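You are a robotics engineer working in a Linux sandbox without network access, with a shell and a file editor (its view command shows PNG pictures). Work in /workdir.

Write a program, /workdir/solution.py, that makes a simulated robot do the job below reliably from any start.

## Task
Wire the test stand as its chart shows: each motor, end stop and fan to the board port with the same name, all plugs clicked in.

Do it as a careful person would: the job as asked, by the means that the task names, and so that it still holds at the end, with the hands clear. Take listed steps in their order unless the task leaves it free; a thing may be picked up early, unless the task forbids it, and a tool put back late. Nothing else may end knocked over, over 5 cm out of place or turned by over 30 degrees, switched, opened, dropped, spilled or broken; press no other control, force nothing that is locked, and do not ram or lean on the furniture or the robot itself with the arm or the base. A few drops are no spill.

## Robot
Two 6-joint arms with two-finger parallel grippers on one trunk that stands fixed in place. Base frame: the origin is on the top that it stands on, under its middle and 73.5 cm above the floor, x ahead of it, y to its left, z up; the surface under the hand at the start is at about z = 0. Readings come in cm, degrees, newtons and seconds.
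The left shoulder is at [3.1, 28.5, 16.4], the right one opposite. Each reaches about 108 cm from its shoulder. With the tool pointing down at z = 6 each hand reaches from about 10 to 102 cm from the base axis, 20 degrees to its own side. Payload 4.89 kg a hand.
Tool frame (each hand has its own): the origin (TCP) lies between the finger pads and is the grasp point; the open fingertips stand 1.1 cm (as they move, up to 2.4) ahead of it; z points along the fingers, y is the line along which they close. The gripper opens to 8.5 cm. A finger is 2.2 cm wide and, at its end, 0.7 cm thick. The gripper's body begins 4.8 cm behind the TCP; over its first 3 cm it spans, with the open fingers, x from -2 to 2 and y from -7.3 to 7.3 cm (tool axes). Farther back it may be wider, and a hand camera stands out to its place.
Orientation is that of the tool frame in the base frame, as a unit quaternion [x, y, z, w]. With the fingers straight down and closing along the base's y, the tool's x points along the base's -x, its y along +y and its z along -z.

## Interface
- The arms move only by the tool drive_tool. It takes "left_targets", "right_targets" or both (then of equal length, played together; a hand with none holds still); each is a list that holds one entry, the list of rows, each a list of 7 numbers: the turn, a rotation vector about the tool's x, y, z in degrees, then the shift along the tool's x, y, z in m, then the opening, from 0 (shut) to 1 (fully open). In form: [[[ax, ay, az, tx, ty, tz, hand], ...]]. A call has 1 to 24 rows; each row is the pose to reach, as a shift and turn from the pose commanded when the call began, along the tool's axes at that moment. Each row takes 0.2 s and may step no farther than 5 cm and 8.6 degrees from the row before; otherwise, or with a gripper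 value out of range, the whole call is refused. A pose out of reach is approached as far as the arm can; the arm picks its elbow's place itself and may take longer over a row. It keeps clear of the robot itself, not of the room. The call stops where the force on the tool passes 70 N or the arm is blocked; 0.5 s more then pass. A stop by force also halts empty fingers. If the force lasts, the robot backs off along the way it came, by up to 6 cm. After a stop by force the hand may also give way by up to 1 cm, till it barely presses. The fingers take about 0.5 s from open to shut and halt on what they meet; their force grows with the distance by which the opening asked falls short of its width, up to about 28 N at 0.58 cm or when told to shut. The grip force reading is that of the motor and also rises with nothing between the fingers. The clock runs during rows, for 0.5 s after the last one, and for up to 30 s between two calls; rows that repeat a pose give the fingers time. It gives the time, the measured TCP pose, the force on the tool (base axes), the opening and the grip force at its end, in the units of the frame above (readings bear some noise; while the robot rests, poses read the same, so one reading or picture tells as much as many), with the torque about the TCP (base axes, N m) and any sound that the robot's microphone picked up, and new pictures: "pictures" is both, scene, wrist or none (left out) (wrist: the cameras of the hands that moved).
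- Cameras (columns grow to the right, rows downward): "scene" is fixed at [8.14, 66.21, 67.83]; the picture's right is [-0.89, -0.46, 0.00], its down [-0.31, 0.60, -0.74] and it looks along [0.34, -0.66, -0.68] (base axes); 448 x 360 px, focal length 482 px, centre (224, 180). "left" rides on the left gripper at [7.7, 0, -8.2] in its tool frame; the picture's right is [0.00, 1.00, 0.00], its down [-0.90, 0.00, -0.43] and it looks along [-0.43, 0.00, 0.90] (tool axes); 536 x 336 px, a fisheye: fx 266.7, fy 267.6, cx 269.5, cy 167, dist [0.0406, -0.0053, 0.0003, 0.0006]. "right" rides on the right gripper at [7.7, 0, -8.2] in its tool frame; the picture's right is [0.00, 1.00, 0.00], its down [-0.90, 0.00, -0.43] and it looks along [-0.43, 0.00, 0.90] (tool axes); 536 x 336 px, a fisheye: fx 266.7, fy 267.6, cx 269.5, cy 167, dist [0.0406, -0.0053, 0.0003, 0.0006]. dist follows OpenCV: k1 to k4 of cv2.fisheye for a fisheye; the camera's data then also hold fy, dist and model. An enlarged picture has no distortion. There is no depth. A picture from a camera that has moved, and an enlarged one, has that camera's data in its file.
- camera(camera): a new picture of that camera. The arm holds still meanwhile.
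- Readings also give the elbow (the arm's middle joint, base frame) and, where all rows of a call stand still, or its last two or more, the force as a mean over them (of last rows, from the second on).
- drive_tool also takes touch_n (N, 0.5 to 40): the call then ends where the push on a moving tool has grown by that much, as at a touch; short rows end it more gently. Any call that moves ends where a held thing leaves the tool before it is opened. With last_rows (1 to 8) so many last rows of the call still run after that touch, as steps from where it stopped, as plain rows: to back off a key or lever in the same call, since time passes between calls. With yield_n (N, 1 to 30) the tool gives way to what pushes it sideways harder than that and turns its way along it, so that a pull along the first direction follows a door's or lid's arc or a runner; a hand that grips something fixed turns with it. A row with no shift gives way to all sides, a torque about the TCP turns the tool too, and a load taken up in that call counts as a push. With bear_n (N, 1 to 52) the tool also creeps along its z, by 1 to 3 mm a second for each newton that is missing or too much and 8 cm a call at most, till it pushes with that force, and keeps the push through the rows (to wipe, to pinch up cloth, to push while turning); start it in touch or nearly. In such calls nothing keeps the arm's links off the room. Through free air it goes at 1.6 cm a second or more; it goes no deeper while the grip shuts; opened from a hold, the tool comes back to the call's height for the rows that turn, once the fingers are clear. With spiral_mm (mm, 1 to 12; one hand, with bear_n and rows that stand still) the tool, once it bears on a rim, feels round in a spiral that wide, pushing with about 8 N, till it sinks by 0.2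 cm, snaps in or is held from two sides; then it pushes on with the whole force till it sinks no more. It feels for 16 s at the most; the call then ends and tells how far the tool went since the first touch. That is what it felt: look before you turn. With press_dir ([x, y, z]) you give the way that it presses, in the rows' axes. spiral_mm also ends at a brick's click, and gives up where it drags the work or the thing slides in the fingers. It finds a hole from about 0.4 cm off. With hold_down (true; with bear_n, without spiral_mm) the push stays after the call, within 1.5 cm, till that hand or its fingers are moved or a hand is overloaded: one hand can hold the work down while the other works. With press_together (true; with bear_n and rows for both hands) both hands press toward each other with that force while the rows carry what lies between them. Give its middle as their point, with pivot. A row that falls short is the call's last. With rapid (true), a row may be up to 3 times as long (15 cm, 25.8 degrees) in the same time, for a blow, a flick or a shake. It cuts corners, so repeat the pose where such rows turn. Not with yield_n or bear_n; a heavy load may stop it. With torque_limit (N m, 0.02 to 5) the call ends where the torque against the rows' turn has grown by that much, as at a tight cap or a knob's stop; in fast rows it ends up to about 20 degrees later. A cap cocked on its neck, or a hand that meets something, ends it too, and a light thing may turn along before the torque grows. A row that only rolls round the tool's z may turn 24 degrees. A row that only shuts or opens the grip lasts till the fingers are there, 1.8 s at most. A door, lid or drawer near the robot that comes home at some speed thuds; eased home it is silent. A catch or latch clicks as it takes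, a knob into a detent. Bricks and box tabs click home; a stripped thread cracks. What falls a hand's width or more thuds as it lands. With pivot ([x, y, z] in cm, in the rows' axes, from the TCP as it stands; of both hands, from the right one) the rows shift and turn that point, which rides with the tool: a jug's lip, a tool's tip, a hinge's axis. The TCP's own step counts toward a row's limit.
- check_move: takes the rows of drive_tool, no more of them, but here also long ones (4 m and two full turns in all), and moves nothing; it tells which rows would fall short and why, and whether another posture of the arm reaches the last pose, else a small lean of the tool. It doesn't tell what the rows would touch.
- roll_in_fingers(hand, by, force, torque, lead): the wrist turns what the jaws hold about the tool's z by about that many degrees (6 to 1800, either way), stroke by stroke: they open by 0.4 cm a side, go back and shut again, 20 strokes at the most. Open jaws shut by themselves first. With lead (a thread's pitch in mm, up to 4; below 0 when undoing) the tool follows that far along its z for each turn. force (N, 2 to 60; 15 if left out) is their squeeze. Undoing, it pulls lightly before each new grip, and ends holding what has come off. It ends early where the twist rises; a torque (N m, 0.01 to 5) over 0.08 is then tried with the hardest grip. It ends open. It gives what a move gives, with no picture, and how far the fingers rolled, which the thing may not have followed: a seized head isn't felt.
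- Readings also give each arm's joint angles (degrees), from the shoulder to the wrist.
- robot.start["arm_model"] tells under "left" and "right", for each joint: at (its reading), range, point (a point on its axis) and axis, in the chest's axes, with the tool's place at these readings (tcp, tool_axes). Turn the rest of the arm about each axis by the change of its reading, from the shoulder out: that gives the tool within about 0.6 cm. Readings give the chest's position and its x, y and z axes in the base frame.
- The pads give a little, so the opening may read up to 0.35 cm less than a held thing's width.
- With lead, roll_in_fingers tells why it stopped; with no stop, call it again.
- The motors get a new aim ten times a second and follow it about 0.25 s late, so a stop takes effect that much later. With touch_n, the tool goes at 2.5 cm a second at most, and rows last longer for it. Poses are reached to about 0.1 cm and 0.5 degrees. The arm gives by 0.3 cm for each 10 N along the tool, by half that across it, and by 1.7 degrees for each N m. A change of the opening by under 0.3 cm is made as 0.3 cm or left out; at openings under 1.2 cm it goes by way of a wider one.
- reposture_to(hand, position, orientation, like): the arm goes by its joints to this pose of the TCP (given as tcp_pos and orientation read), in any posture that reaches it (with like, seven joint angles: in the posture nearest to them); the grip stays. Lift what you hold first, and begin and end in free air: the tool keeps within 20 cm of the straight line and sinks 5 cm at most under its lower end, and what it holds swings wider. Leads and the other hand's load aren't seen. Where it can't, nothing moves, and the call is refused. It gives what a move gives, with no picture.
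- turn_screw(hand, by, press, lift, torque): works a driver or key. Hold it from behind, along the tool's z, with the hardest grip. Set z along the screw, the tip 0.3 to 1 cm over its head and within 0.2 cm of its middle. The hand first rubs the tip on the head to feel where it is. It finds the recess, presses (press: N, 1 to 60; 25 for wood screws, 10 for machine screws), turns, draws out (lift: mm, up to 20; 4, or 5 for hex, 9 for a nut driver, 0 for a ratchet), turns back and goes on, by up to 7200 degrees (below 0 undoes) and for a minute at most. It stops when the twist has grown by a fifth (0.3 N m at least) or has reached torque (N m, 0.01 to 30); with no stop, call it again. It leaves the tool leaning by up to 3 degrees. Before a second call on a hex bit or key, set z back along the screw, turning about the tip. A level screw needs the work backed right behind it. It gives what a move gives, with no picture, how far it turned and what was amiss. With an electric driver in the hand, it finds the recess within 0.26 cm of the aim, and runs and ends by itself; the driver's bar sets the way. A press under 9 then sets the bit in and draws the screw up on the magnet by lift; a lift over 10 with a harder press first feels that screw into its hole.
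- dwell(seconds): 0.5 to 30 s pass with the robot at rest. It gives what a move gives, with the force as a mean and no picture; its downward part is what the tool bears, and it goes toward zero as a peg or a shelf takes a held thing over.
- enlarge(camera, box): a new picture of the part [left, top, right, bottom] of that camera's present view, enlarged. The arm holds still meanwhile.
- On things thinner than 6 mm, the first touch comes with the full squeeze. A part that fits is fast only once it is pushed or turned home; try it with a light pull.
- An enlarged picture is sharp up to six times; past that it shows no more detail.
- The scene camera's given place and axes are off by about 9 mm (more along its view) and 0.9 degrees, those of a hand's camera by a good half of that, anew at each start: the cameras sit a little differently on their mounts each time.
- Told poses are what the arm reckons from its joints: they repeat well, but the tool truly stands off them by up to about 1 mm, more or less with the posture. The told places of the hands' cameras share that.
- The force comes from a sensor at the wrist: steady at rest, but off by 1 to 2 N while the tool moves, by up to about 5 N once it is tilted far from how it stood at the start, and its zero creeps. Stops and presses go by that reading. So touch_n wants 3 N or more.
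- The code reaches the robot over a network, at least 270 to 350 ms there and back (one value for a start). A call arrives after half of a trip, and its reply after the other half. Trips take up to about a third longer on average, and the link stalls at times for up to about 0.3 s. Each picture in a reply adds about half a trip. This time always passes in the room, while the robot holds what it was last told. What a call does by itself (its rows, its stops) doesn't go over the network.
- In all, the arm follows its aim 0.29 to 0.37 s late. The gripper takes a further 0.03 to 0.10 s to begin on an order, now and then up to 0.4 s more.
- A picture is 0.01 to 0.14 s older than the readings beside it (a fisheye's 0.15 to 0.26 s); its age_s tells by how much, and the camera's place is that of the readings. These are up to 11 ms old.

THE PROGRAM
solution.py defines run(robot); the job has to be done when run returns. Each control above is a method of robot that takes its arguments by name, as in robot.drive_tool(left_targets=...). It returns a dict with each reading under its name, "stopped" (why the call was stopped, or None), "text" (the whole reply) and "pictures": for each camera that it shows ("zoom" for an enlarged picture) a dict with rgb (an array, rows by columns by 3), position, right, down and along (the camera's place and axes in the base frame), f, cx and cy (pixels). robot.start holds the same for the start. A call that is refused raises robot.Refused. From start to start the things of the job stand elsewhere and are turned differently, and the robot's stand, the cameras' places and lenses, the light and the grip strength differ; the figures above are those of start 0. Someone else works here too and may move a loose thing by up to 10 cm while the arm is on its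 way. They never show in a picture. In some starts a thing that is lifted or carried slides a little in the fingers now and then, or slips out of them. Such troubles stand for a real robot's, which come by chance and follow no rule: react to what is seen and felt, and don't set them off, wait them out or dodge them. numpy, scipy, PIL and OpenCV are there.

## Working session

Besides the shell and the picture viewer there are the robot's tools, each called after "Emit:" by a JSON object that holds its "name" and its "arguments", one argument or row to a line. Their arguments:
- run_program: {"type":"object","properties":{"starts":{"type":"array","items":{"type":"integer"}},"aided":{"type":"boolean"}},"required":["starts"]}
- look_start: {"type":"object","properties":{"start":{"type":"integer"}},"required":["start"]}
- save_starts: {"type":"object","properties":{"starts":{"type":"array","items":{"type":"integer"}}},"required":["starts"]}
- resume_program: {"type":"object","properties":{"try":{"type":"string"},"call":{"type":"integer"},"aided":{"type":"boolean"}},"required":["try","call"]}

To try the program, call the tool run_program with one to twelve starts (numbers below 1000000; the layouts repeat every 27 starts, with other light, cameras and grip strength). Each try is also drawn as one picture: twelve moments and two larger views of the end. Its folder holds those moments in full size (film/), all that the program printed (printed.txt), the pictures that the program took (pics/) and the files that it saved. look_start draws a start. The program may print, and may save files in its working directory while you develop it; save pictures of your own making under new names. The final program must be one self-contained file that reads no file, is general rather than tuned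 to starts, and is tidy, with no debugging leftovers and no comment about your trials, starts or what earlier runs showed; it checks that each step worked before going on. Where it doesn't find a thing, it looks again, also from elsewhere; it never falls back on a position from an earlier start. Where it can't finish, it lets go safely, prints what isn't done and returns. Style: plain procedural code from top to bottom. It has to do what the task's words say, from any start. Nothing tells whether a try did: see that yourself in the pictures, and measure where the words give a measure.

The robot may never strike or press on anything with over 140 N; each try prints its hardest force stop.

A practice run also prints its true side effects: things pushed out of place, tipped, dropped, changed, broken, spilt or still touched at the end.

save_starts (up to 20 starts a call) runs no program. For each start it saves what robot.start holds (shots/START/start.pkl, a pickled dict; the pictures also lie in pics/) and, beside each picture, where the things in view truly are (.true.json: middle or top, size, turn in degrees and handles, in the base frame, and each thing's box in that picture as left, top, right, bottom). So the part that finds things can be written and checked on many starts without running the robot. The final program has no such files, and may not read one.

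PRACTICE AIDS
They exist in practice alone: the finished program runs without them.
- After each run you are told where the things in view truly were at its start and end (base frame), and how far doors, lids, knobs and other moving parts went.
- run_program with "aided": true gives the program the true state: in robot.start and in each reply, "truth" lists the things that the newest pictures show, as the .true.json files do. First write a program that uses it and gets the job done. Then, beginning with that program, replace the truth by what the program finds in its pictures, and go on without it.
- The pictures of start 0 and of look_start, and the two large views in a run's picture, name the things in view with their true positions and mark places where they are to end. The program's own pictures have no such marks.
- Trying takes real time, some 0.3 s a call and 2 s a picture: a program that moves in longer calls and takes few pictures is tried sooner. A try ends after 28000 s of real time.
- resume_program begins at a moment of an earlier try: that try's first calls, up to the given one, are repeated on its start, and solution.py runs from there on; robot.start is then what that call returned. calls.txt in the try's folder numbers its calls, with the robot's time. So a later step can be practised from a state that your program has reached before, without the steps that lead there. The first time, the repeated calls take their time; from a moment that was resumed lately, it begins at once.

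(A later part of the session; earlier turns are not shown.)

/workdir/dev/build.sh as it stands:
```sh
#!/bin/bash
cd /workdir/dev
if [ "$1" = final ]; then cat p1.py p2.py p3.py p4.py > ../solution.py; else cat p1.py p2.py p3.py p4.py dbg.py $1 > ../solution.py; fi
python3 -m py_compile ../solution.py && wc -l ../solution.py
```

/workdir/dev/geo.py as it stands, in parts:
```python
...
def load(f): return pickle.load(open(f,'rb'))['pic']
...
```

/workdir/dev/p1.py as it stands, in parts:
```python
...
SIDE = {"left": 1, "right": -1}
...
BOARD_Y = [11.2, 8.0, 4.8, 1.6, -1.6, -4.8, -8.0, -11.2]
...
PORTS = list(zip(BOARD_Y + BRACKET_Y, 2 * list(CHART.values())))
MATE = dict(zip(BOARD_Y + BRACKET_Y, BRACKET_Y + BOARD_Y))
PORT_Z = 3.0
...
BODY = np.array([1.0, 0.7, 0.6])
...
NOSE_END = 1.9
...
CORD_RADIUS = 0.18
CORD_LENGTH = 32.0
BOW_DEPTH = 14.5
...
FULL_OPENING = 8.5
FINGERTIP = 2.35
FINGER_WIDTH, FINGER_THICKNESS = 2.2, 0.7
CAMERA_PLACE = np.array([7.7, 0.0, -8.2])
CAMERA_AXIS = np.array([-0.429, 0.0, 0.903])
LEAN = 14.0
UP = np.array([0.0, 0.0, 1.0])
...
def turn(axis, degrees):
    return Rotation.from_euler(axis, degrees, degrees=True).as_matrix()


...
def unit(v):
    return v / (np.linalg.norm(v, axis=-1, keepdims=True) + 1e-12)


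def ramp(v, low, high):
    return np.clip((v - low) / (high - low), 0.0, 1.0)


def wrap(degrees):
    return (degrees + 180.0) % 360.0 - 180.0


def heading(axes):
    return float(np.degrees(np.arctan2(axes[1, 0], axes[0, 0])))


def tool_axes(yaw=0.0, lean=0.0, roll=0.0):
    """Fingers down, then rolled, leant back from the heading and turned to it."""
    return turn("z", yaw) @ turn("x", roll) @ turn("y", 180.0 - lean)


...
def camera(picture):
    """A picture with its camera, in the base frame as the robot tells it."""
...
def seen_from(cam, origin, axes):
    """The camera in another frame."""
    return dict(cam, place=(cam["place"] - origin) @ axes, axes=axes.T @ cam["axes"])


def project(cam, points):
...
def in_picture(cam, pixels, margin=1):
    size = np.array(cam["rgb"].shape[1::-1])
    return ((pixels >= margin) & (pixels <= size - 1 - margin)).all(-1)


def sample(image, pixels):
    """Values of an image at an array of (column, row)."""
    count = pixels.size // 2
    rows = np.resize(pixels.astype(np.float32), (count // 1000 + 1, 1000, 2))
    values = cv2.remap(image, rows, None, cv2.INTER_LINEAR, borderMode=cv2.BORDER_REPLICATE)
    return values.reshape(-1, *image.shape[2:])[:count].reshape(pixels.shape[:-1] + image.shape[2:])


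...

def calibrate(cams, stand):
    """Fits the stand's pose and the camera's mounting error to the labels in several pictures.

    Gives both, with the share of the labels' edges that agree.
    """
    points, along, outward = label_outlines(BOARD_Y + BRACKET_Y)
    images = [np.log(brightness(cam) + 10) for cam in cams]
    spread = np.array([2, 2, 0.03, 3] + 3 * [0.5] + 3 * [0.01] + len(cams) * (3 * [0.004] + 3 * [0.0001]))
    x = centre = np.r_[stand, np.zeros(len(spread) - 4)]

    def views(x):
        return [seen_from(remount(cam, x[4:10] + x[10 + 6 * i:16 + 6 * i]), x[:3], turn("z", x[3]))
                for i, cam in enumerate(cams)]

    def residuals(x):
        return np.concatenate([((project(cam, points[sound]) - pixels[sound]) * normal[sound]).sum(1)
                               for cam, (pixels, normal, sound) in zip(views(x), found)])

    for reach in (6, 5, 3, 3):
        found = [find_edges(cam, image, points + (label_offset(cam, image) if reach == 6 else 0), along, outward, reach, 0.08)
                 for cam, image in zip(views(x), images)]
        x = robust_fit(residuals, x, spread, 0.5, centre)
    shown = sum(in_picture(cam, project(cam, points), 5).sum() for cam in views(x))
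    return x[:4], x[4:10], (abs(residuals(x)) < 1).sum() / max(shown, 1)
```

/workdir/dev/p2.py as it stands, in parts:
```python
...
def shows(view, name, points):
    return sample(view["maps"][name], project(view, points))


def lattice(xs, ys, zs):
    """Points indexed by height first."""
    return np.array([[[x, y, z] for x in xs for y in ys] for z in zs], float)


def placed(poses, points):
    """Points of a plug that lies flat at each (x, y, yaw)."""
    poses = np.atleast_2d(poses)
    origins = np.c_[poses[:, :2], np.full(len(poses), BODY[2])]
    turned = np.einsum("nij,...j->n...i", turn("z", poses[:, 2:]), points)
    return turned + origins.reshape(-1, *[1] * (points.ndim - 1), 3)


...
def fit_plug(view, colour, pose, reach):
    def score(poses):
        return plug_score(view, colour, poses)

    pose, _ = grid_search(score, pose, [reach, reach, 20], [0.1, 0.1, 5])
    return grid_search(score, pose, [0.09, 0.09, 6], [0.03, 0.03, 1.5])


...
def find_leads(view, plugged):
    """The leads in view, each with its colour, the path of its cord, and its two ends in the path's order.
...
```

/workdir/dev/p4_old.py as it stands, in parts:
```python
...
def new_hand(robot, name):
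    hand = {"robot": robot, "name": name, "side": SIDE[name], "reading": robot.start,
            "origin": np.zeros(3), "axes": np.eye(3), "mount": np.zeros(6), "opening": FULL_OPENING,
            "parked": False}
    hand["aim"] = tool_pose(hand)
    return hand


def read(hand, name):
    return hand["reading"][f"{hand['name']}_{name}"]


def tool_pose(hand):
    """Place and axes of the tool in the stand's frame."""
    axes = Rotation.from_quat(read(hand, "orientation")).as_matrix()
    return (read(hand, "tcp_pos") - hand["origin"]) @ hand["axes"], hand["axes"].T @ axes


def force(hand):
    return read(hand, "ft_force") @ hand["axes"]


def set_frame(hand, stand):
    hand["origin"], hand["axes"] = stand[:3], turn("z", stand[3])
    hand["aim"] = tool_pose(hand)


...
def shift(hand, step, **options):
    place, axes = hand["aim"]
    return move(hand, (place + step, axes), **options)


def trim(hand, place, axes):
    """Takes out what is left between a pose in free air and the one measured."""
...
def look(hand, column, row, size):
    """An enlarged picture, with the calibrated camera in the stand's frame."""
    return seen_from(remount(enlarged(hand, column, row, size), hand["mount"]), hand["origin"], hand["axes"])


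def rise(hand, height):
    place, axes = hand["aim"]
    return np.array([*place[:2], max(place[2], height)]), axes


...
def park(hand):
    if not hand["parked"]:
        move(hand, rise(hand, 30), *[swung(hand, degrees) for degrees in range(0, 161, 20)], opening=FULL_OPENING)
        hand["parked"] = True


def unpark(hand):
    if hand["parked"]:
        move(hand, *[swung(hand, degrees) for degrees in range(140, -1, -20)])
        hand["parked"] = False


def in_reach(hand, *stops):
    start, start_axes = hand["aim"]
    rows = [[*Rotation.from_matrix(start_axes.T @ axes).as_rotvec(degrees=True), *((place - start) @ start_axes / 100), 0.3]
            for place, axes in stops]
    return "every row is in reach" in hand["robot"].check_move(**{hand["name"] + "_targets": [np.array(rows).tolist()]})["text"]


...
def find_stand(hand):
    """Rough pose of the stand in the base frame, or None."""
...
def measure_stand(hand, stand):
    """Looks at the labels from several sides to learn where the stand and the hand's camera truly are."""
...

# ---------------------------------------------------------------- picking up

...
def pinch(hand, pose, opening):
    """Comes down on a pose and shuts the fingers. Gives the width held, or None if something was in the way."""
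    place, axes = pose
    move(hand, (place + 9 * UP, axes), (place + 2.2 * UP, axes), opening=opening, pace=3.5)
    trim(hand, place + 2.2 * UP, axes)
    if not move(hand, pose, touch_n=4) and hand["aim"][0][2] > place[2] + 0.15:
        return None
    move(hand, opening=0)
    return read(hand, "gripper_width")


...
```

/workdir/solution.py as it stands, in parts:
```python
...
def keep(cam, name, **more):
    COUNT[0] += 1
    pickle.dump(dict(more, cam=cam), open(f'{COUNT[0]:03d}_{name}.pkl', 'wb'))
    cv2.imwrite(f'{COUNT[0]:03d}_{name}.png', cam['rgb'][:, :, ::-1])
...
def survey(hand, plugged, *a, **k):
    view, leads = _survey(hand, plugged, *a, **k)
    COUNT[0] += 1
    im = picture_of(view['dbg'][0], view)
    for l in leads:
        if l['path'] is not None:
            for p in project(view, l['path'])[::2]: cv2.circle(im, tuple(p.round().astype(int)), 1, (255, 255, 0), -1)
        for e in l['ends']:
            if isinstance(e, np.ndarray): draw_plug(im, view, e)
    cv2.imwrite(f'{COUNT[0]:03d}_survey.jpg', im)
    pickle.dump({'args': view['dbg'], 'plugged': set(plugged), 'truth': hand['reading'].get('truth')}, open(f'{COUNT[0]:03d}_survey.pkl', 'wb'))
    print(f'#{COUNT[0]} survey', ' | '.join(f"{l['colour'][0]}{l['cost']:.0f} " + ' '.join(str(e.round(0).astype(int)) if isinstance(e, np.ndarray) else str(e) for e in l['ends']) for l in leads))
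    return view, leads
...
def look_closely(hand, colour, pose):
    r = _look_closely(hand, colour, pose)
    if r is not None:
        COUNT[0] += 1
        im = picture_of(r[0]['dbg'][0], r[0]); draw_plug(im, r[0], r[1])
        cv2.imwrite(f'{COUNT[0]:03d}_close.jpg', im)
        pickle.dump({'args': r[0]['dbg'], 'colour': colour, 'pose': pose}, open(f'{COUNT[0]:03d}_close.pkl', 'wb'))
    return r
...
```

View /workdir/v/a.png

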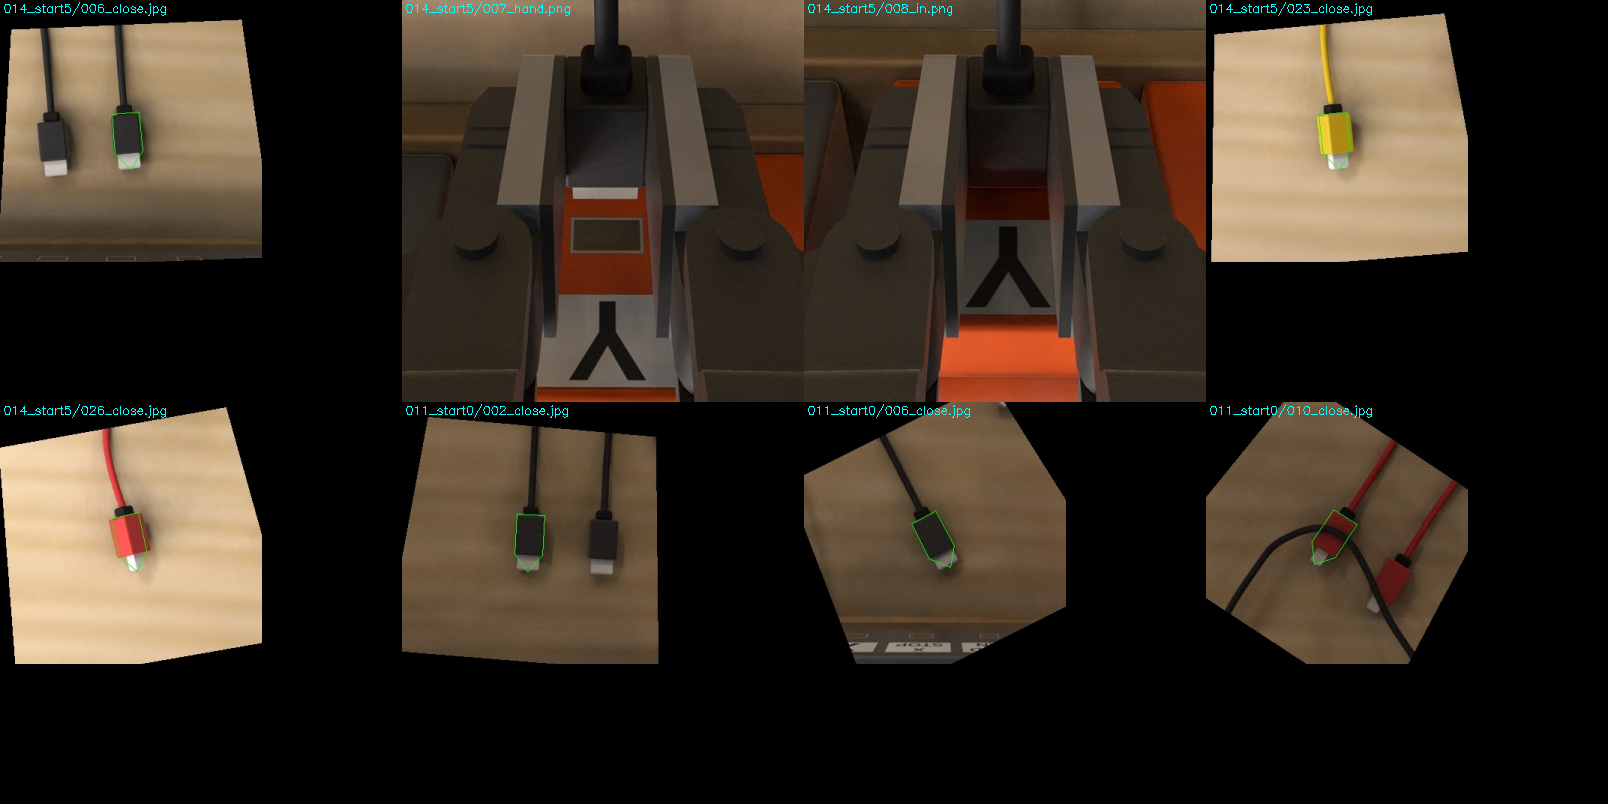

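```bash
cd /workdir/dev
python3 - <<'E'
s=open('p4_old.py').read()
i=s.index('# ---------------------------------------------------------------- picking up')
head=s[:i]
head=head.replace('''    hand["aim"] = tool_pose(hand)
    return hand
''','''    hand["aim"] = tool_pose(hand)
    hand["camera"] = seen_from(camera(robot.start["pictures"][name]), *hand["aim"])
    return hand
''')
head=head.replace('''def rise(hand, height):''','''def look_at(hand, point, size):
    place, axes = tool_pose(hand)
    column, row = project(hand["camera"], (point - place) @ axes)
    height, width = hand["camera"]["rgb"].shape[:2]
    return look(hand, np.clip(column, size / 2, width - size / 2), np.clip(row, size / 2, height - size / 2), size)


def rise(hand, height):''')
open('p3.py','w').write(head.rstrip()+'\n')
E
cat > p4.py <<'E'


# ---------------------------------------------------------------- picking up

def survey(hand, plugged, aside):
    """A view of the side of the top that this hand serves, and the leads in it."""
    axes = tool_axes(0, -8)
    place = np.array([-17.5, -(14 + aside) * hand["side"], 46])
    move(hand, rise(hand, 14), (place - axes @ CAMERA_PLACE, axes), opening=FULL_OPENING)
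    cams = [look(hand, column, 108, 216) for column in (174, 364)]
    view = overhead(cams, (-40, place[1] - 38), (2, place[1] + 38), 0.08)
    return view, find_leads(view, plugged)


def look_closely(hand, colour, pose):
    """A close view of a plug and its pose there, or None if it has gone."""
    axes = tool_axes(np.clip(pose[2], -45, 45), -5)
    move(hand, (np.array([max(pose[0], -22), pose[1], 25]) - axes @ CAMERA_PLACE, axes))
    view = overhead([look_at(hand, np.array([*pose[:2], 0]), 130)], pose[:2] - 7, pose[:2] + 7, 0.04)
    pose, quality = fit_plug(view, colour, pose, 0.8)
    return (view, pose) if quality > 0.45 else None


def pinch_pose(point, yaw, lean, clearance):
    """The tool's pose with the fingertips over a point and their lowest corner so far above the top."""
    axes = tool_axes(yaw, lean)
    tip = np.array([*point[:2], clearance + FINGER_WIDTH / 2 * abs(np.sin(np.radians(lean)))])
    return tip - FINGERTIP * axes[:, 2], axes


def plug_pinch(pose, clearance=0.14):
    return pinch_pose(placed(pose, np.array([-0.35, 0, 0]))[0], pose[2], LEAN, clearance)


def raised(pose, height):
    return pose[0] + height * UP, pose[1]


def clears_stand(pose):
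    """Whether the fingers, the knuckles and the camera keep off the stand."""
    corners = [[x, y, z] for xs, half, z in (((-1.1, 1.1), 2.1, FINGERTIP), ((-1.5, 1.5), 4.0, -1.5), ((-2, 2), 6.5, -4.8), ((4, 10), 3, -6.7))
               for x in xs for y in (-half, half)]
    points = pose[0] + np.array(corners) @ pose[1].T
    return bool(((points[:, 0] < -0.7) | (points[:, 2] > 11)).all())


def can_pinch(hand, *poses):
    return all(map(clears_stand, poses)) and in_reach(hand, raised(poses[0], 12), *poses, raised(poses[-1], 12))


def pinch(hand, pose, opening):
    """Comes down on a pose and shuts the fingers. Gives the width held, or 0 if something was in the way."""
    if not move(hand, rise(hand, 14), raised(pose, 12), raised(pose, 3.5), opening=opening):
        return 0.0
    trim(hand, *raised(pose, 3.5))
    if not move(hand, pose, touch_n=4) and hand["aim"][0][2] > pose[0][2] + 0.15:
        return 0.0
    move(hand, opening=0)
    return read(hand, "gripper_width")


def let_go(hand):
    move(hand, opening=max(min(read(hand, "gripper_width"), 1.8), 0.8) + 1.0)
    shift(hand, np.array([-0.2, 0, 3]), pace=1.0)
    move(hand, rise(hand, 14))


def take_plug(hand, view, pose):
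    """Gives the width held and the plug's pose in the tool's frame."""
    beside = placed(pose, lattice(np.arange(-1.6, 1.0, 0.15), (-1.4, -1.2, -1.0, 1.0, 1.2, 1.4), (-0.4,)))
    width = pinch(hand, plug_pinch(pose, 0.42 if shows(view, "thing", beside).max() > 0.75 else 0.14), 2.6)
    place, axes = tool_pose(hand)
    centre = (np.array([*pose[:2], BODY[2]]) - place) @ axes
    return width, (centre * [1, 0, 1], tool_axes(0, LEAN).T)


# ---------------------------------------------------------------- plugging in

def holding(grip, centre, yaw=0.0):
    """The tool's pose that puts the held plug level at a place and heading."""
    axes = turn("z", yaw) @ grip[1].T
    return np.array(centre) - axes @ grip[0], axes


def nose_depth(hand, grip):
    place, axes = tool_pose(hand)
    return (place + axes @ grip[0])[0] + NOSE_END


def push_home(hand, grip):
    """Pushes the held plug on in short steps. Gives whether it clicked, and eases off."""
    clicked = False
    for _ in range(14):
        shift(hand, np.array([0.25, 0, 0]), pace=0.5)
        clicked = "snap" in hand["reading"].get("heard", "")
        depth, push = nose_depth(hand, grip), -force(hand)[0]
        if clicked or push > (32 if depth > 0.1 else 14) or depth > 1.3:
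            break
    shift(hand, np.array([force(hand)[0] / STIFFNESS, 0, 0]))
    return clicked


def insert(hand, colour, grip, port):
    """From just before a port, plugs the held plug in. Gives whether it clicked."""
    trim(hand, *holding(grip, [-NOSE_END - 1.3, port, PORT_Z]))
    before = holding(grip, [-NOSE_END - 0.2, port, PORT_Z])
    move(hand, before, pace=0.5, touch_n=4)
    trim(hand, *before)
    return push_home(hand, grip)


def plug_in(hand, colour, pose, port):
    """Takes a loose plug to a port. Gives whether it clicked in; if not, it is laid down again."""
    close = look_closely(hand, colour, pose)
    if close is None:
        return False
    width, grip = take_plug(hand, *close)
    clicked = False
    if abs(width - 2 * BODY[1]) < 0.08:
        taken = hand["aim"]
        way = [raised(taken, 4), holding(grip, [min(pose[0], -9), port, 4.6]), holding(grip, [-5, port, 4.2]),
               holding(grip, [-NOSE_END - 1.3, port, PORT_Z])]
        if move(hand, *way, touch_n=8):
            clicked = insert(hand, colour, grip, port)
            if not clicked:
                move(hand, *way[:0:-1], touch_n=30)
        if not clicked and read(hand, "gripper_width") > 0.2:
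            move(hand, way[0], touch_n=8)
            move(hand, raised(taken, 0.1), touch_n=4)
    let_go(hand)
    return clicked


# ---------------------------------------------------------------- making room

def in_bows(points, ports, margin):
    """Whether points lie in or near the bows that the leads of these ports make."""
    inside = np.zeros(points.shape[:-1], bool)
    for y in ports:
        middle, half = (y + MATE[y]) / 2, abs(y - MATE[y]) / 2
        inside |= np.hypot(points[..., 0] / (BOW_DEPTH + margin), (points[..., 1] - middle) / (half + margin)) < 1
    return inside


def plug_points(ends, xs=(-1, 0, 1, 1.7), ys=(-0.55, 0.55)):
    poses = [end["pose"] for end in ends if end["port"] is None and end["seen"]]
    return placed(np.array(poses).reshape(-1, 3), lattice(xs, ys, (0,))).reshape(-1, 3)[:, :2] if poses else np.zeros((0, 2))


def loose_ends(leads):
    """Each loose plug with its cord's path from there, the lead's other end, and the other cords and plugs."""
    ends = []
    for lead in leads:
        others = [other for other in leads if other is not lead]
        cords = np.vstack([np.full((1, 2), 99.0)] + [other["path"][:, :2] for other in others])
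        plugs = np.vstack([np.full((1, 2), 99.0)] + [plug_points(other["ends"]) for other in others])
        for way in (1, -1):
            end, partner = lead["ends"][::way]
            if end["port"] is None:
                ends.append(dict(end, colour=lead["colour"], path=lead["path"][::way, :2], partner=partner, cords=cords, plugs=plugs))
    return ends


def hemmed_in(end):
    """Whether a cord crosses a loose plug, or another plug lies where the fingers must go."""
    def within(points, half_length, half_width):
        return (abs((points - end["pose"][:2]) @ turn("z", end["pose"][2])[:2, :2]) < [half_length, half_width]).all(1).any()

    return (within(np.vstack([end["cords"], end["path"][10:]]), 2.0, 0.9)
            or within(np.vstack([end["plugs"], plug_points([end["partner"]])]), 1.9, 2.1))


def natural_port(end, job):
    """Of a job's two ports, the one that this plug reaches without putting a loop in its cord."""
    x, y = (end["path"] - end["path"][0]).T
    return (min if x[:-1] @ y[1:] < y[:-1] @ x[1:] else max)(job, MATE[job])


def landing_risk(partner, port, bows):
    """How badly a loose plug will come to lie when the other one of its lead is taken to a port."""
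    bend = np.array([-18, port + 3 * np.sign(MATE[port] - port)])
    landing = bend + 17 * unit(partner - bend)
    return in_bows(landing, bows, 2.0) + ramp(landing[..., 0], -6, -3.5)


def near_robot(hand, points):
    """How much the camera, behind plugs at these points, would crowd the robot's trunk or its arms' feet."""
    robot = hand["robot"]
    cameras = hand["origin"][:2] + (points - [10, 0]) @ hand["axes"][:2, :2].T
    feet = [(robot.start["arm_model"][name]["point"][0][:2], 13) for name in SIDE] + [((0, 0), 9)]
    return sum(ramp(np.linalg.norm(cameras - place, axis=-1), radius + 1, radius - 1) for place, radius in feet)


def plan_drag(hand, view, end, bows, coming, job, failures):
    """Where to pinch a plug's cord, and where to take it so that the plug lies free.

    `bows` are there and `coming` will be; `job` is this lead's own if it is next. Gives two poses of the tool, or None.
    """
    path, pose, partner = end["path"], end["pose"], end["partner"]
    moves = np.array([[x, y, twist] for x in np.arange(-22.5, 9.1, 1.5) for y in np.arange(-10.5, 10.6, 1.5) for twist in (0, -25, 25, -50, 50)])
    steps, twists = moves[:, :2], turn("z", moves[:, 2:])[:, :2, :2]
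    length = np.linalg.norm(steps, axis=1)
    cords, plugs = cKDTree(end["cords"]), cKDTree(end["plugs"])
    shares = np.linspace(0.1, 1, 8)[:, None, None]

    def crowding(points):
        return ramp(cords.query(points)[0], 3.0, 1.5) + ramp(plugs.query(points)[0], 3.5, 2.0)

    def place_cost(points):
        return (12 * in_bows(points, bows + coming, 3.5) + 12 * (points[:, 0] > -6) + 5 * crowding(points) + 12 * near_robot(hand, points)
                + 12 * (abs(points[:, 1]) > 35) + 12 * (points[:, 0] < -27) + (3 * ramp(points[:, 0], -23, -18) if coming else 0))

    plans = []
    for k in range(4, 35, 2):
        grip, ahead = path[k], unit(path[k - 2] - path[k + 2])
        yaw = np.degrees(np.arctan2(ahead[1], ahead[0]))
        fingers = placed(np.array([*grip, yaw]), lattice(np.arange(-1.4, 1.5, 0.2), (-1.8, -1.4, -1.0, -0.7, 0.7, 1.0, 1.4, 1.8), (-0.4,)))
        plug = grip + steps + twists @ (pose[:2] - grip)
        cost = (place_cost(plug) + 8 * shows(view, "thing", fingers).max() + 8 * shows(view, "unseen", fingers).max()
                + 6 * ramp(shows(view, end["colour"], np.c_[path[k - 2:k + 3], np.full(5, CORD_RADIUS)]).mean(), 0.5, 0.2)
                + 8 * in_bows(grip, bows, 1.0) + 0.12 * length + 20 * (length < 2.5) + 0.08 * k
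                + 6 * ramp(abs(wrap(pose[2] + moves[:, 2])), 30, 150) + 0.0015 * k * abs(moves[:, 2])
                + 0.012 * (k - 4) * np.linalg.norm(steps - length[:, None] * unit(grip - pose[:2]), axis=1)
                + 0.4 * length * (cords.query(grip + shares * steps)[0] < 1.3).mean(0)
                + 0.8 * length * (plugs.query(grip + shares * steps)[0] < 1.8).mean(0)
                + 0.3 * length * (plugs.query(pose[:2] + shares * (plug - pose[:2]))[0] < 1.2).mean(0)
                + 4 * sum(np.linalg.norm(grip - spot) < 1.5 for spot in failures))
        if partner["port"] is None:
            other = grip + steps + twists @ (partner["pose"][:2] - grip)
            cost += 0.6 * place_cost(other)
            if job:
                port = natural_port(end, job)
                cost += 8 * np.minimum(landing_risk(other, port, bows), landing_risk(plug, MATE[port], bows))
        else:
            cost += 10 * np.maximum(np.linalg.norm(grip + steps - [-3, partner["port"]], axis=1) - (CORD_LENGTH - k / 2 - 6), 0)
        plans += [(cost[i], grip, yaw, moves[i], np.array([*plug[i], wrap(pose[2] + moves[i, 2])])) for i in np.argsort(cost)[:3]]
    for _, grip, yaw, step, plug in sorted(plans, key=lambda plan: plan[0])[:20]:
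        for facing in sorted((wrap(yaw), wrap(yaw + 180)), key=abs):
            poses = pinch_pose(grip, facing, 0, 0.04), pinch_pose(grip + step[:2], facing + step[2], 0, 0.15)
            if can_pinch(hand, *poses):
                return poses
    return None


def drag(hand, start, end):
    """Pinches a cord and draws it over the top. Gives whether it got there."""
    held = abs(pinch(hand, start, 2.2) - 2 * CORD_RADIUS) < 0.16
    arrived = held and move(hand, raised(start, 0.8), raised(end, 0.8), touch_n=5)
    if arrived:
        move(hand, end, touch_n=4)
    let_go(hand)
    return arrived


# ---------------------------------------------------------------- the job

def trouble(hand, end, bows, failures):
    """What speaks against taking a plug where it lies; 0 if nothing does."""
    pose = end["pose"]
    return (4 * (not end["seen"]) + 2 * hemmed_in(end) + 1.5 * in_bows(pose[:2], bows, 1.5)
            + 0.6 * sum(np.linalg.norm(pose[:2] - spot) < 1.5 for spot in failures)
            + 8 * (not can_pinch(hand, plug_pinch(pose))))


def choices(hand, ends, job, plugged, bows, failures):
    """The ways to go on with a job, best first: its trouble, the plug, its port, and the plug to blame."""
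    side, colour = np.sign(job), dict(PORTS)[job]
    begun = [y for y in (job, MATE[job]) if y in plugged]
    if begun:
        return [(trouble(hand, end, bows, failures), end, MATE[begun[0]], end) for end in ends if end["partner"]["port"] == begun[0]]
    needed = sum(kind == colour and y * side > 0 and y not in plugged for y, kind in PORTS)
    ends = sorted([end for end in ends if end["colour"] == colour and end["partner"]["port"] is None],
                  key=lambda end: -side * end["path"][:, 1].mean())[:needed]
    ways = []
    for end in ends:
        other = next((other for other in ends if other["pose"] is end["partner"]["pose"]), end)
        port = natural_port(end, job)
        own = trouble(hand, end, bows, failures) + 1.5 * landing_risk(other["pose"][:2], port, bows)
        others = 1.5 * in_bows(other["pose"][:2], bows, 1.5) + 1.2 * (not other["seen"])
        stray = 0.25 * abs(side * end["path"][:, 1].mean() - 4.5) if needed > 2 else 0
        ways.append((own + others + stray, own + others, end, port, end if own >= others or not other["seen"] else other))
    return [way[1:] for way in sorted(ways, key=lambda way: way[0])]


def wire(hand, job, plugged):
    """Wires one board port to its bracket, making room where that is needed. Gives whether it is done."""
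    failures, cleared = [], 0
    for attempt in range(24):
        if {job, MATE[job]} <= plugged:
            return True
        view, leads = survey(hand, plugged, (0, 0, 0, 5, -5)[attempt % 5])
        ends = loose_ends(leads)
        bows = [y for y in BOARD_Y if {y, MATE[y]} <= plugged]
        ways = choices(hand, ends, job, plugged, bows, failures)
        if not ways:
            continue
        risk, end, port, culprit = ways[0]
        in_the_way = [other for other in ends if other["seen"] and other["cords"] is not end["cords"]
                      and in_bows(other["pose"][:2], [job], 2.0) and not in_bows(other["pose"][:2], bows, 0.0)]
        plan = None
        if in_the_way and cleared < 5 and MATE[port] not in plugged:
            cleared += 1
            later = [y for y in BOARD_Y if y * job > 0]
            plan = plan_drag(hand, view, min(in_the_way, key=lambda other: other["pose"][0]), bows, later, None, failures)
        elif risk > 1 + 0.15 * attempt:
            plan = plan_drag(hand, view, culprit, bows, [], job, failures)
        if plan:
            drag(hand, *plan)
            failures.append(plan[0][0][:2])
        elif risk < 4 and plug_in(hand, end["colour"], end["pose"], port):
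            plugged.add(port)
        else:
            failures.append(end["pose"][:2])
    return {job, MATE[job]} <= plugged


def run(robot):
    hands = [new_hand(robot, name) for name in SIDE]
    plugged, stand = set(), None
    for hand, idle in (hands[::-1], hands):
        park(idle)
        unpark(hand)
        stand = find_stand(hand) if stand is None else stand
        set_frame(hand, stand)
        measure_stand(hand, stand)
        for job in sorted([y for y in BOARD_Y if y * hand["side"] < 0], key=abs):
            wire(hand, job, plugged)
    move(hand, rise(hand, 30))
    print("missing", [y for y, _ in PORTS if y not in plugged])
E
sed -i 's/^LEAN = 14.0$/LEAN = 14.0\nSTIFFNESS = 28.0/' p1.py
cat > dbg.py <<'E'


# ================= DEBUG
import pickle, time, traceback
np.set_printoptions(suppress=True, precision=2, linewidth=200)
COUNT = [0]
LOG = open('log.txt', 'w')
import builtins
def print(*a, **k): builtins.print(*a, file=LOG, flush=True, **k)
def keep(cam, name, **more):
    COUNT[0] += 1
    pickle.dump(dict(more, cam=cam), open(f'{COUNT[0]:03d}_{name}.pkl', 'wb'))
    cv2.imwrite(f'{COUNT[0]:03d}_{name}.jpg', cam['rgb'][:, :, ::-1])
def picture_of(cams, view):
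    im = np.zeros(view['ground'].shape, np.uint8)
    for cam in cams[::-1]:
        px = project(cam, view['ground']); m = in_picture(cam, px)
        im[m] = sample(cam['rgb'], px)[m]
    return im[:, :, ::-1].copy()
def draw_plug(im, view, p, c=(0, 255, 0)):
    cv2.polylines(im, [project(view, placed(p, np.array([[-1, -.7, .6], [1, -.7, .6], [1.9, 0, .3], [1, .7, .6], [-1, .7, .6]]))[0]).round().astype(np.int32)], True, c)
_overhead = overhead
def overhead(cams, low, high, pixel):
    view = _overhead(cams, low, high, pixel); view['dbg'] = (cams, low, high, pixel)
    return view
LAST = {}
def I(v): return str(np.round(v).astype(int)).replace('[ ', '[').replace('  ', ' ').replace('  ', ' ')
def px(p): return tuple(project(LAST['view'], np.array([*p[:2], 0.2])).round().astype(int).tolist())
def redraw(): cv2.imwrite(LAST['name'], LAST['im'])
_survey = survey
def survey(hand, plugged, *a, **k):
    view, leads = _survey(hand, plugged, *a, **k)
    COUNT[0] += 1
    im = picture_of(view['dbg'][0], view)
    for l in leads:
        for p in project(view, l['path'])[::2]: cv2.circle(im, tuple(p.round().astype(int)), 1, (255, 255, 0), -1)
        for e in l['ends']:
            if e['port'] is None: draw_plug(im, view, e['pose'], (0, 255, 0) if e['seen'] else (255, 0, 255))
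    LAST.update(view=view, im=im, name=f'{COUNT[0]:03d}_survey.jpg'); redraw()
    pickle.dump({'args': view['dbg'], 'plugged': set(plugged), 'origin': hand['origin'], 'axes': hand['axes'], 'name': hand['name']}, open(f'{COUNT[0]:03d}_survey.pkl', 'wb'))
    print(f'#{COUNT[0]} t={hand["reading"]["clock"]:.0f}', ' | '.join(f"{l['colour'][0]} " + ' '.join(I(e['pose']) + '?' * (not e['seen']) if e['port'] is None else str(e['port']) for e in l['ends']) for l in leads if l['path'][:, 1].mean() * hand['side'] < 6 and any(e['port'] is None for e in l['ends'])))
    return view, leads
_look_closely = look_closely
def look_closely(hand, colour, pose):
    r = _look_closely(hand, colour, pose)
    if r is not None:
        COUNT[0] += 1
        im = picture_of(r[0]['dbg'][0], r[0]); draw_plug(im, r[0], r[1])
        cv2.imwrite(f'{COUNT[0]:03d}_close.jpg', im)
        pickle.dump({'args': r[0]['dbg'], 'colour': colour, 'pose': pose}, open(f'{COUNT[0]:03d}_close.pkl', 'wb'))
    else: print('   gone')
    return r
_calibrate = calibrate
def calibrate(cams, stand):
    r = _calibrate(cams, stand); print('calibrate', stand, r[0], r[1][:3], np.degrees(r[1][3:]), round(r[2], 2)); return r
_move = move
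PUSH = []
def move(hand, *a, **k):
    r = _move(hand, *a, **k)
    if not r: print('   stop:', str(hand['reading']['stopped'])[:90], tool_pose(hand)[0], force(hand), read(hand, 'gripper_width'))
    if hand['reading'].get('heard') and not PUSH: print('   heard', hand['reading']['heard'])
    if PUSH: PUSH.append(f"{nose_depth(hand, PUSH[0]):.2f}:{-force(hand)[0]:.0f}" + ('!' + hand['reading']['heard'] if hand['reading'].get('heard') else ''))
    return r
_push_home = push_home
def push_home(hand, grip, *a):
    PUSH.append(grip); r = _push_home(hand, grip, *a); print('   push', *PUSH[1:], force(hand)); PUSH.clear(); return r
_pinch = pinch
def pinch(hand, pose, opening):
    w = _pinch(hand, pose, opening); print('   pinch', w, f'z{tool_pose(hand)[0][2]:.2f}'); return w
_insert = insert
def insert(hand, colour, grip, port):
    keep(look(hand, 269, 235, 120), 'hand', colour=colour, grip=grip, y=port, tool=tool_pose(hand))
    r = _insert(hand, colour, grip, port)
    keep(look(hand, 269, 235, 120), 'in', colour=colour, grip=grip, y=port, tool=tool_pose(hand), ok=r)
    return r
_plug_in = plug_in
def plug_in(hand, colour, pose, port):
    cv2.arrowedLine(LAST['im'], px(pose), px((-2, port)), (255, 255, 255), 2, tipLength=0.05); redraw()
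    print('  PLUG', colour, I(pose), port); r = _plug_in(hand, colour, pose, port)
    if not r: print('   FAILED')
    return r
_drag = drag
def drag(hand, start, end):
    cv2.arrowedLine(LAST['im'], px(start[0]), px(end[0]), (255, 0, 0), 2, tipLength=0.1); redraw()
    print('  DRAG', I([*start[0][:2], wrap(heading(start[1]) + 180)]), I([*end[0][:2], wrap(heading(end[1]) + 180)])); r = _drag(hand, start, end)
    if not r: print('   FAILED')
    return r
_choices = choices
def choices(hand, ends, job, *a):
    r = _choices(hand, ends, job, *a); print('   job', job, *[f"{w[0]:.1f}:{I(w[1]['pose'][:2])}>{w[2]}" for w in r]); return r
_run = run
def run(robot):
    try: _run(robot)
    except Exception: print(traceback.format_exc()); raise
E
./build.sh; cat > surv.py <<'E'
import sys,glob,cv2,numpy as np
d=sys.argv[1]; idx=eval(sys.argv[2]); cols=int(sys.argv[3]) if len(sys.argv)>3 else 3; sc=float(sys.argv[4]) if len(sys.argv)>4 else 0.7
fs=sorted(glob.glob(f'/workdir/runs/{d}/*_survey.jpg'))
fs=fs[idx] if isinstance(idx,slice) else [f for f in fs if int(f.split('/')[-1][:3]) in idx]
ims=[]
for f in fs:
    i=cv2.imread(f)[50:,150:-150]
    g=np.percentile(i[100:400],70); i=(255*((i/g*0.62).clip(0,1))).astype(np.uint8)
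    i=cv2.resize(i,None,fx=sc,fy=sc,interpolation=cv2.INTER_AREA); cv2.putText(i,f.split('/')[-2].split('start')[1]+':'+f.split('/')[-1][:3],(3,14),0,0.5,(255,255,255),2); ims.append(i)
H=min(i.shape[0] for i in ims);W=min(i.shape[1] for i in ims);ims=[i[:H,:W] for i in ims]
while len(ims)%cols: ims.append(ims[0]*0)
cv2.imwrite('/workdir/v/a.png',np.vstack([np.hstack(ims[k:k+cols]) for k in range(0,len(ims),cols)]))
E
cat > t8.py <<'E'
# offline: planner on saved surveys with a fake robot
import pickle,sys,time,glob
exec(''.join(open(f'/workdir/dev/p{k}.py').read() for k in (1,2,3,4)))
np.set_printoptions(suppress=True,precision=1,linewidth=170)
class R:
    start=pickle.load(open('/workdir/shots/5/start.pkl','rb'))
    def check_move(self,**k): return {'text':'every row is in reach'}
for f in sys.argv[1:]:
    d=pickle.load(open(f,'rb')); t=time.time()
    view=overhead(*d['args']); leads=find_leads(view,d['plugged']); t1=time.time()
    hand=new_hand(R(),'right'); set_frame(hand,np.array([43.45,-2,0,0.]))
    ends=loose_ends(leads); plugged=d['plugged']; bows=[y for y in BOARD_Y if {y,MATE[y]}<=plugged]
    job=[y for y in (1.6,4.8,8.0,11.2) if y not in bows][0]
    for w in choices(hand,ends,job,plugged,bows,[]): print(round(w[0],2),w[1]['pose'],w[2])
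    for e in ends:
        if e['pose'][1]>0:
            t2=time.time(); p=plan_drag(hand,view,e,bows,[1.6,4.8,8.0,11.2],None,[])
            print(e['colour'],e['pose'],hemmed_in(e),p[0][0],p[1][0],round(time.time()-t2,1))
    print(t1-t)
E
python3 t8.py ../runs/014_start5/001_survey.pkl ../runs/011_start0/009_survey.pkl
```

```text
1011 ../solution.py
0.16 [-6.   5.3  2. ] 16.4
1.5 [-5.6  1.5  3. ] 1.6
0.0 [-9.  32.8  2. ] 16.4
0.0 [-8.8 29.   3.5] 1.6
black [-5.6  1.5  3. ] False [-8.9  1.1  2.4] [-26.9   4.1   2.5] 0.2
black [-6.   5.3  2. ] False [-9.3  4.9  2.4] [-27.3   7.9   2.5] 0.2
black [-8.8 29.   3.5] False [-12.1  28.8   2.4] [-27.1  25.8   2.5] 0.2
black [-9.  32.8  2. ] False [-12.2  32.7   2.4] [-27.2  29.7   2.5] 0.2
red [-14.   12.7 -25. ] False [-24.2  17.6   2.4] [-34.7  22.1   2.5] 0.2
red [-15.6   9.3 -25. ] False [-18.5  10.7   2.4] [-27.5  10.7   2.5] 0.2
yellow [ -5.   16.9 -16.5] False [-8.2 17.8  2.4] [-26.2  25.3   2.5] 0.2
yellow [ -5.9  13.3 -15. ] False [-9.2 14.1  2.4] [-25.7  20.1   2.5] 0.2
2.1899449825286865
0.0 [-16.3  29.8  -1.5] 21.2
2.0 [-16.4  26.    2. ] 4.8
black [-16.4  26.    2. ] True [-19.8  26.1   2.4] [-27.3  26.1   2.5] 0.2
black [-16.3  29.8  -1.5] False [-19.7  29.9   2.4] [-27.2  29.9   2.5] 0.2
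red [-15.5  10.2 -33.5] True [-18.3  12.1   2.4] [-27.3  12.1   2.5] 0.2
red [-13.   13.2 -36.5] True [-15.9  15.    2.4] [-26.4  15.    2.5] 0.2
yellow [-15.   24.6  11.5] True [-20.3  23.4   2.4] [-29.3  12.9   2.5] 0.2
yellow [-13.4  19.8   1.5] False [-16.9  19.6   2.4] [-27.4   9.1   2.5] 0.2
2.0003128051757812
```

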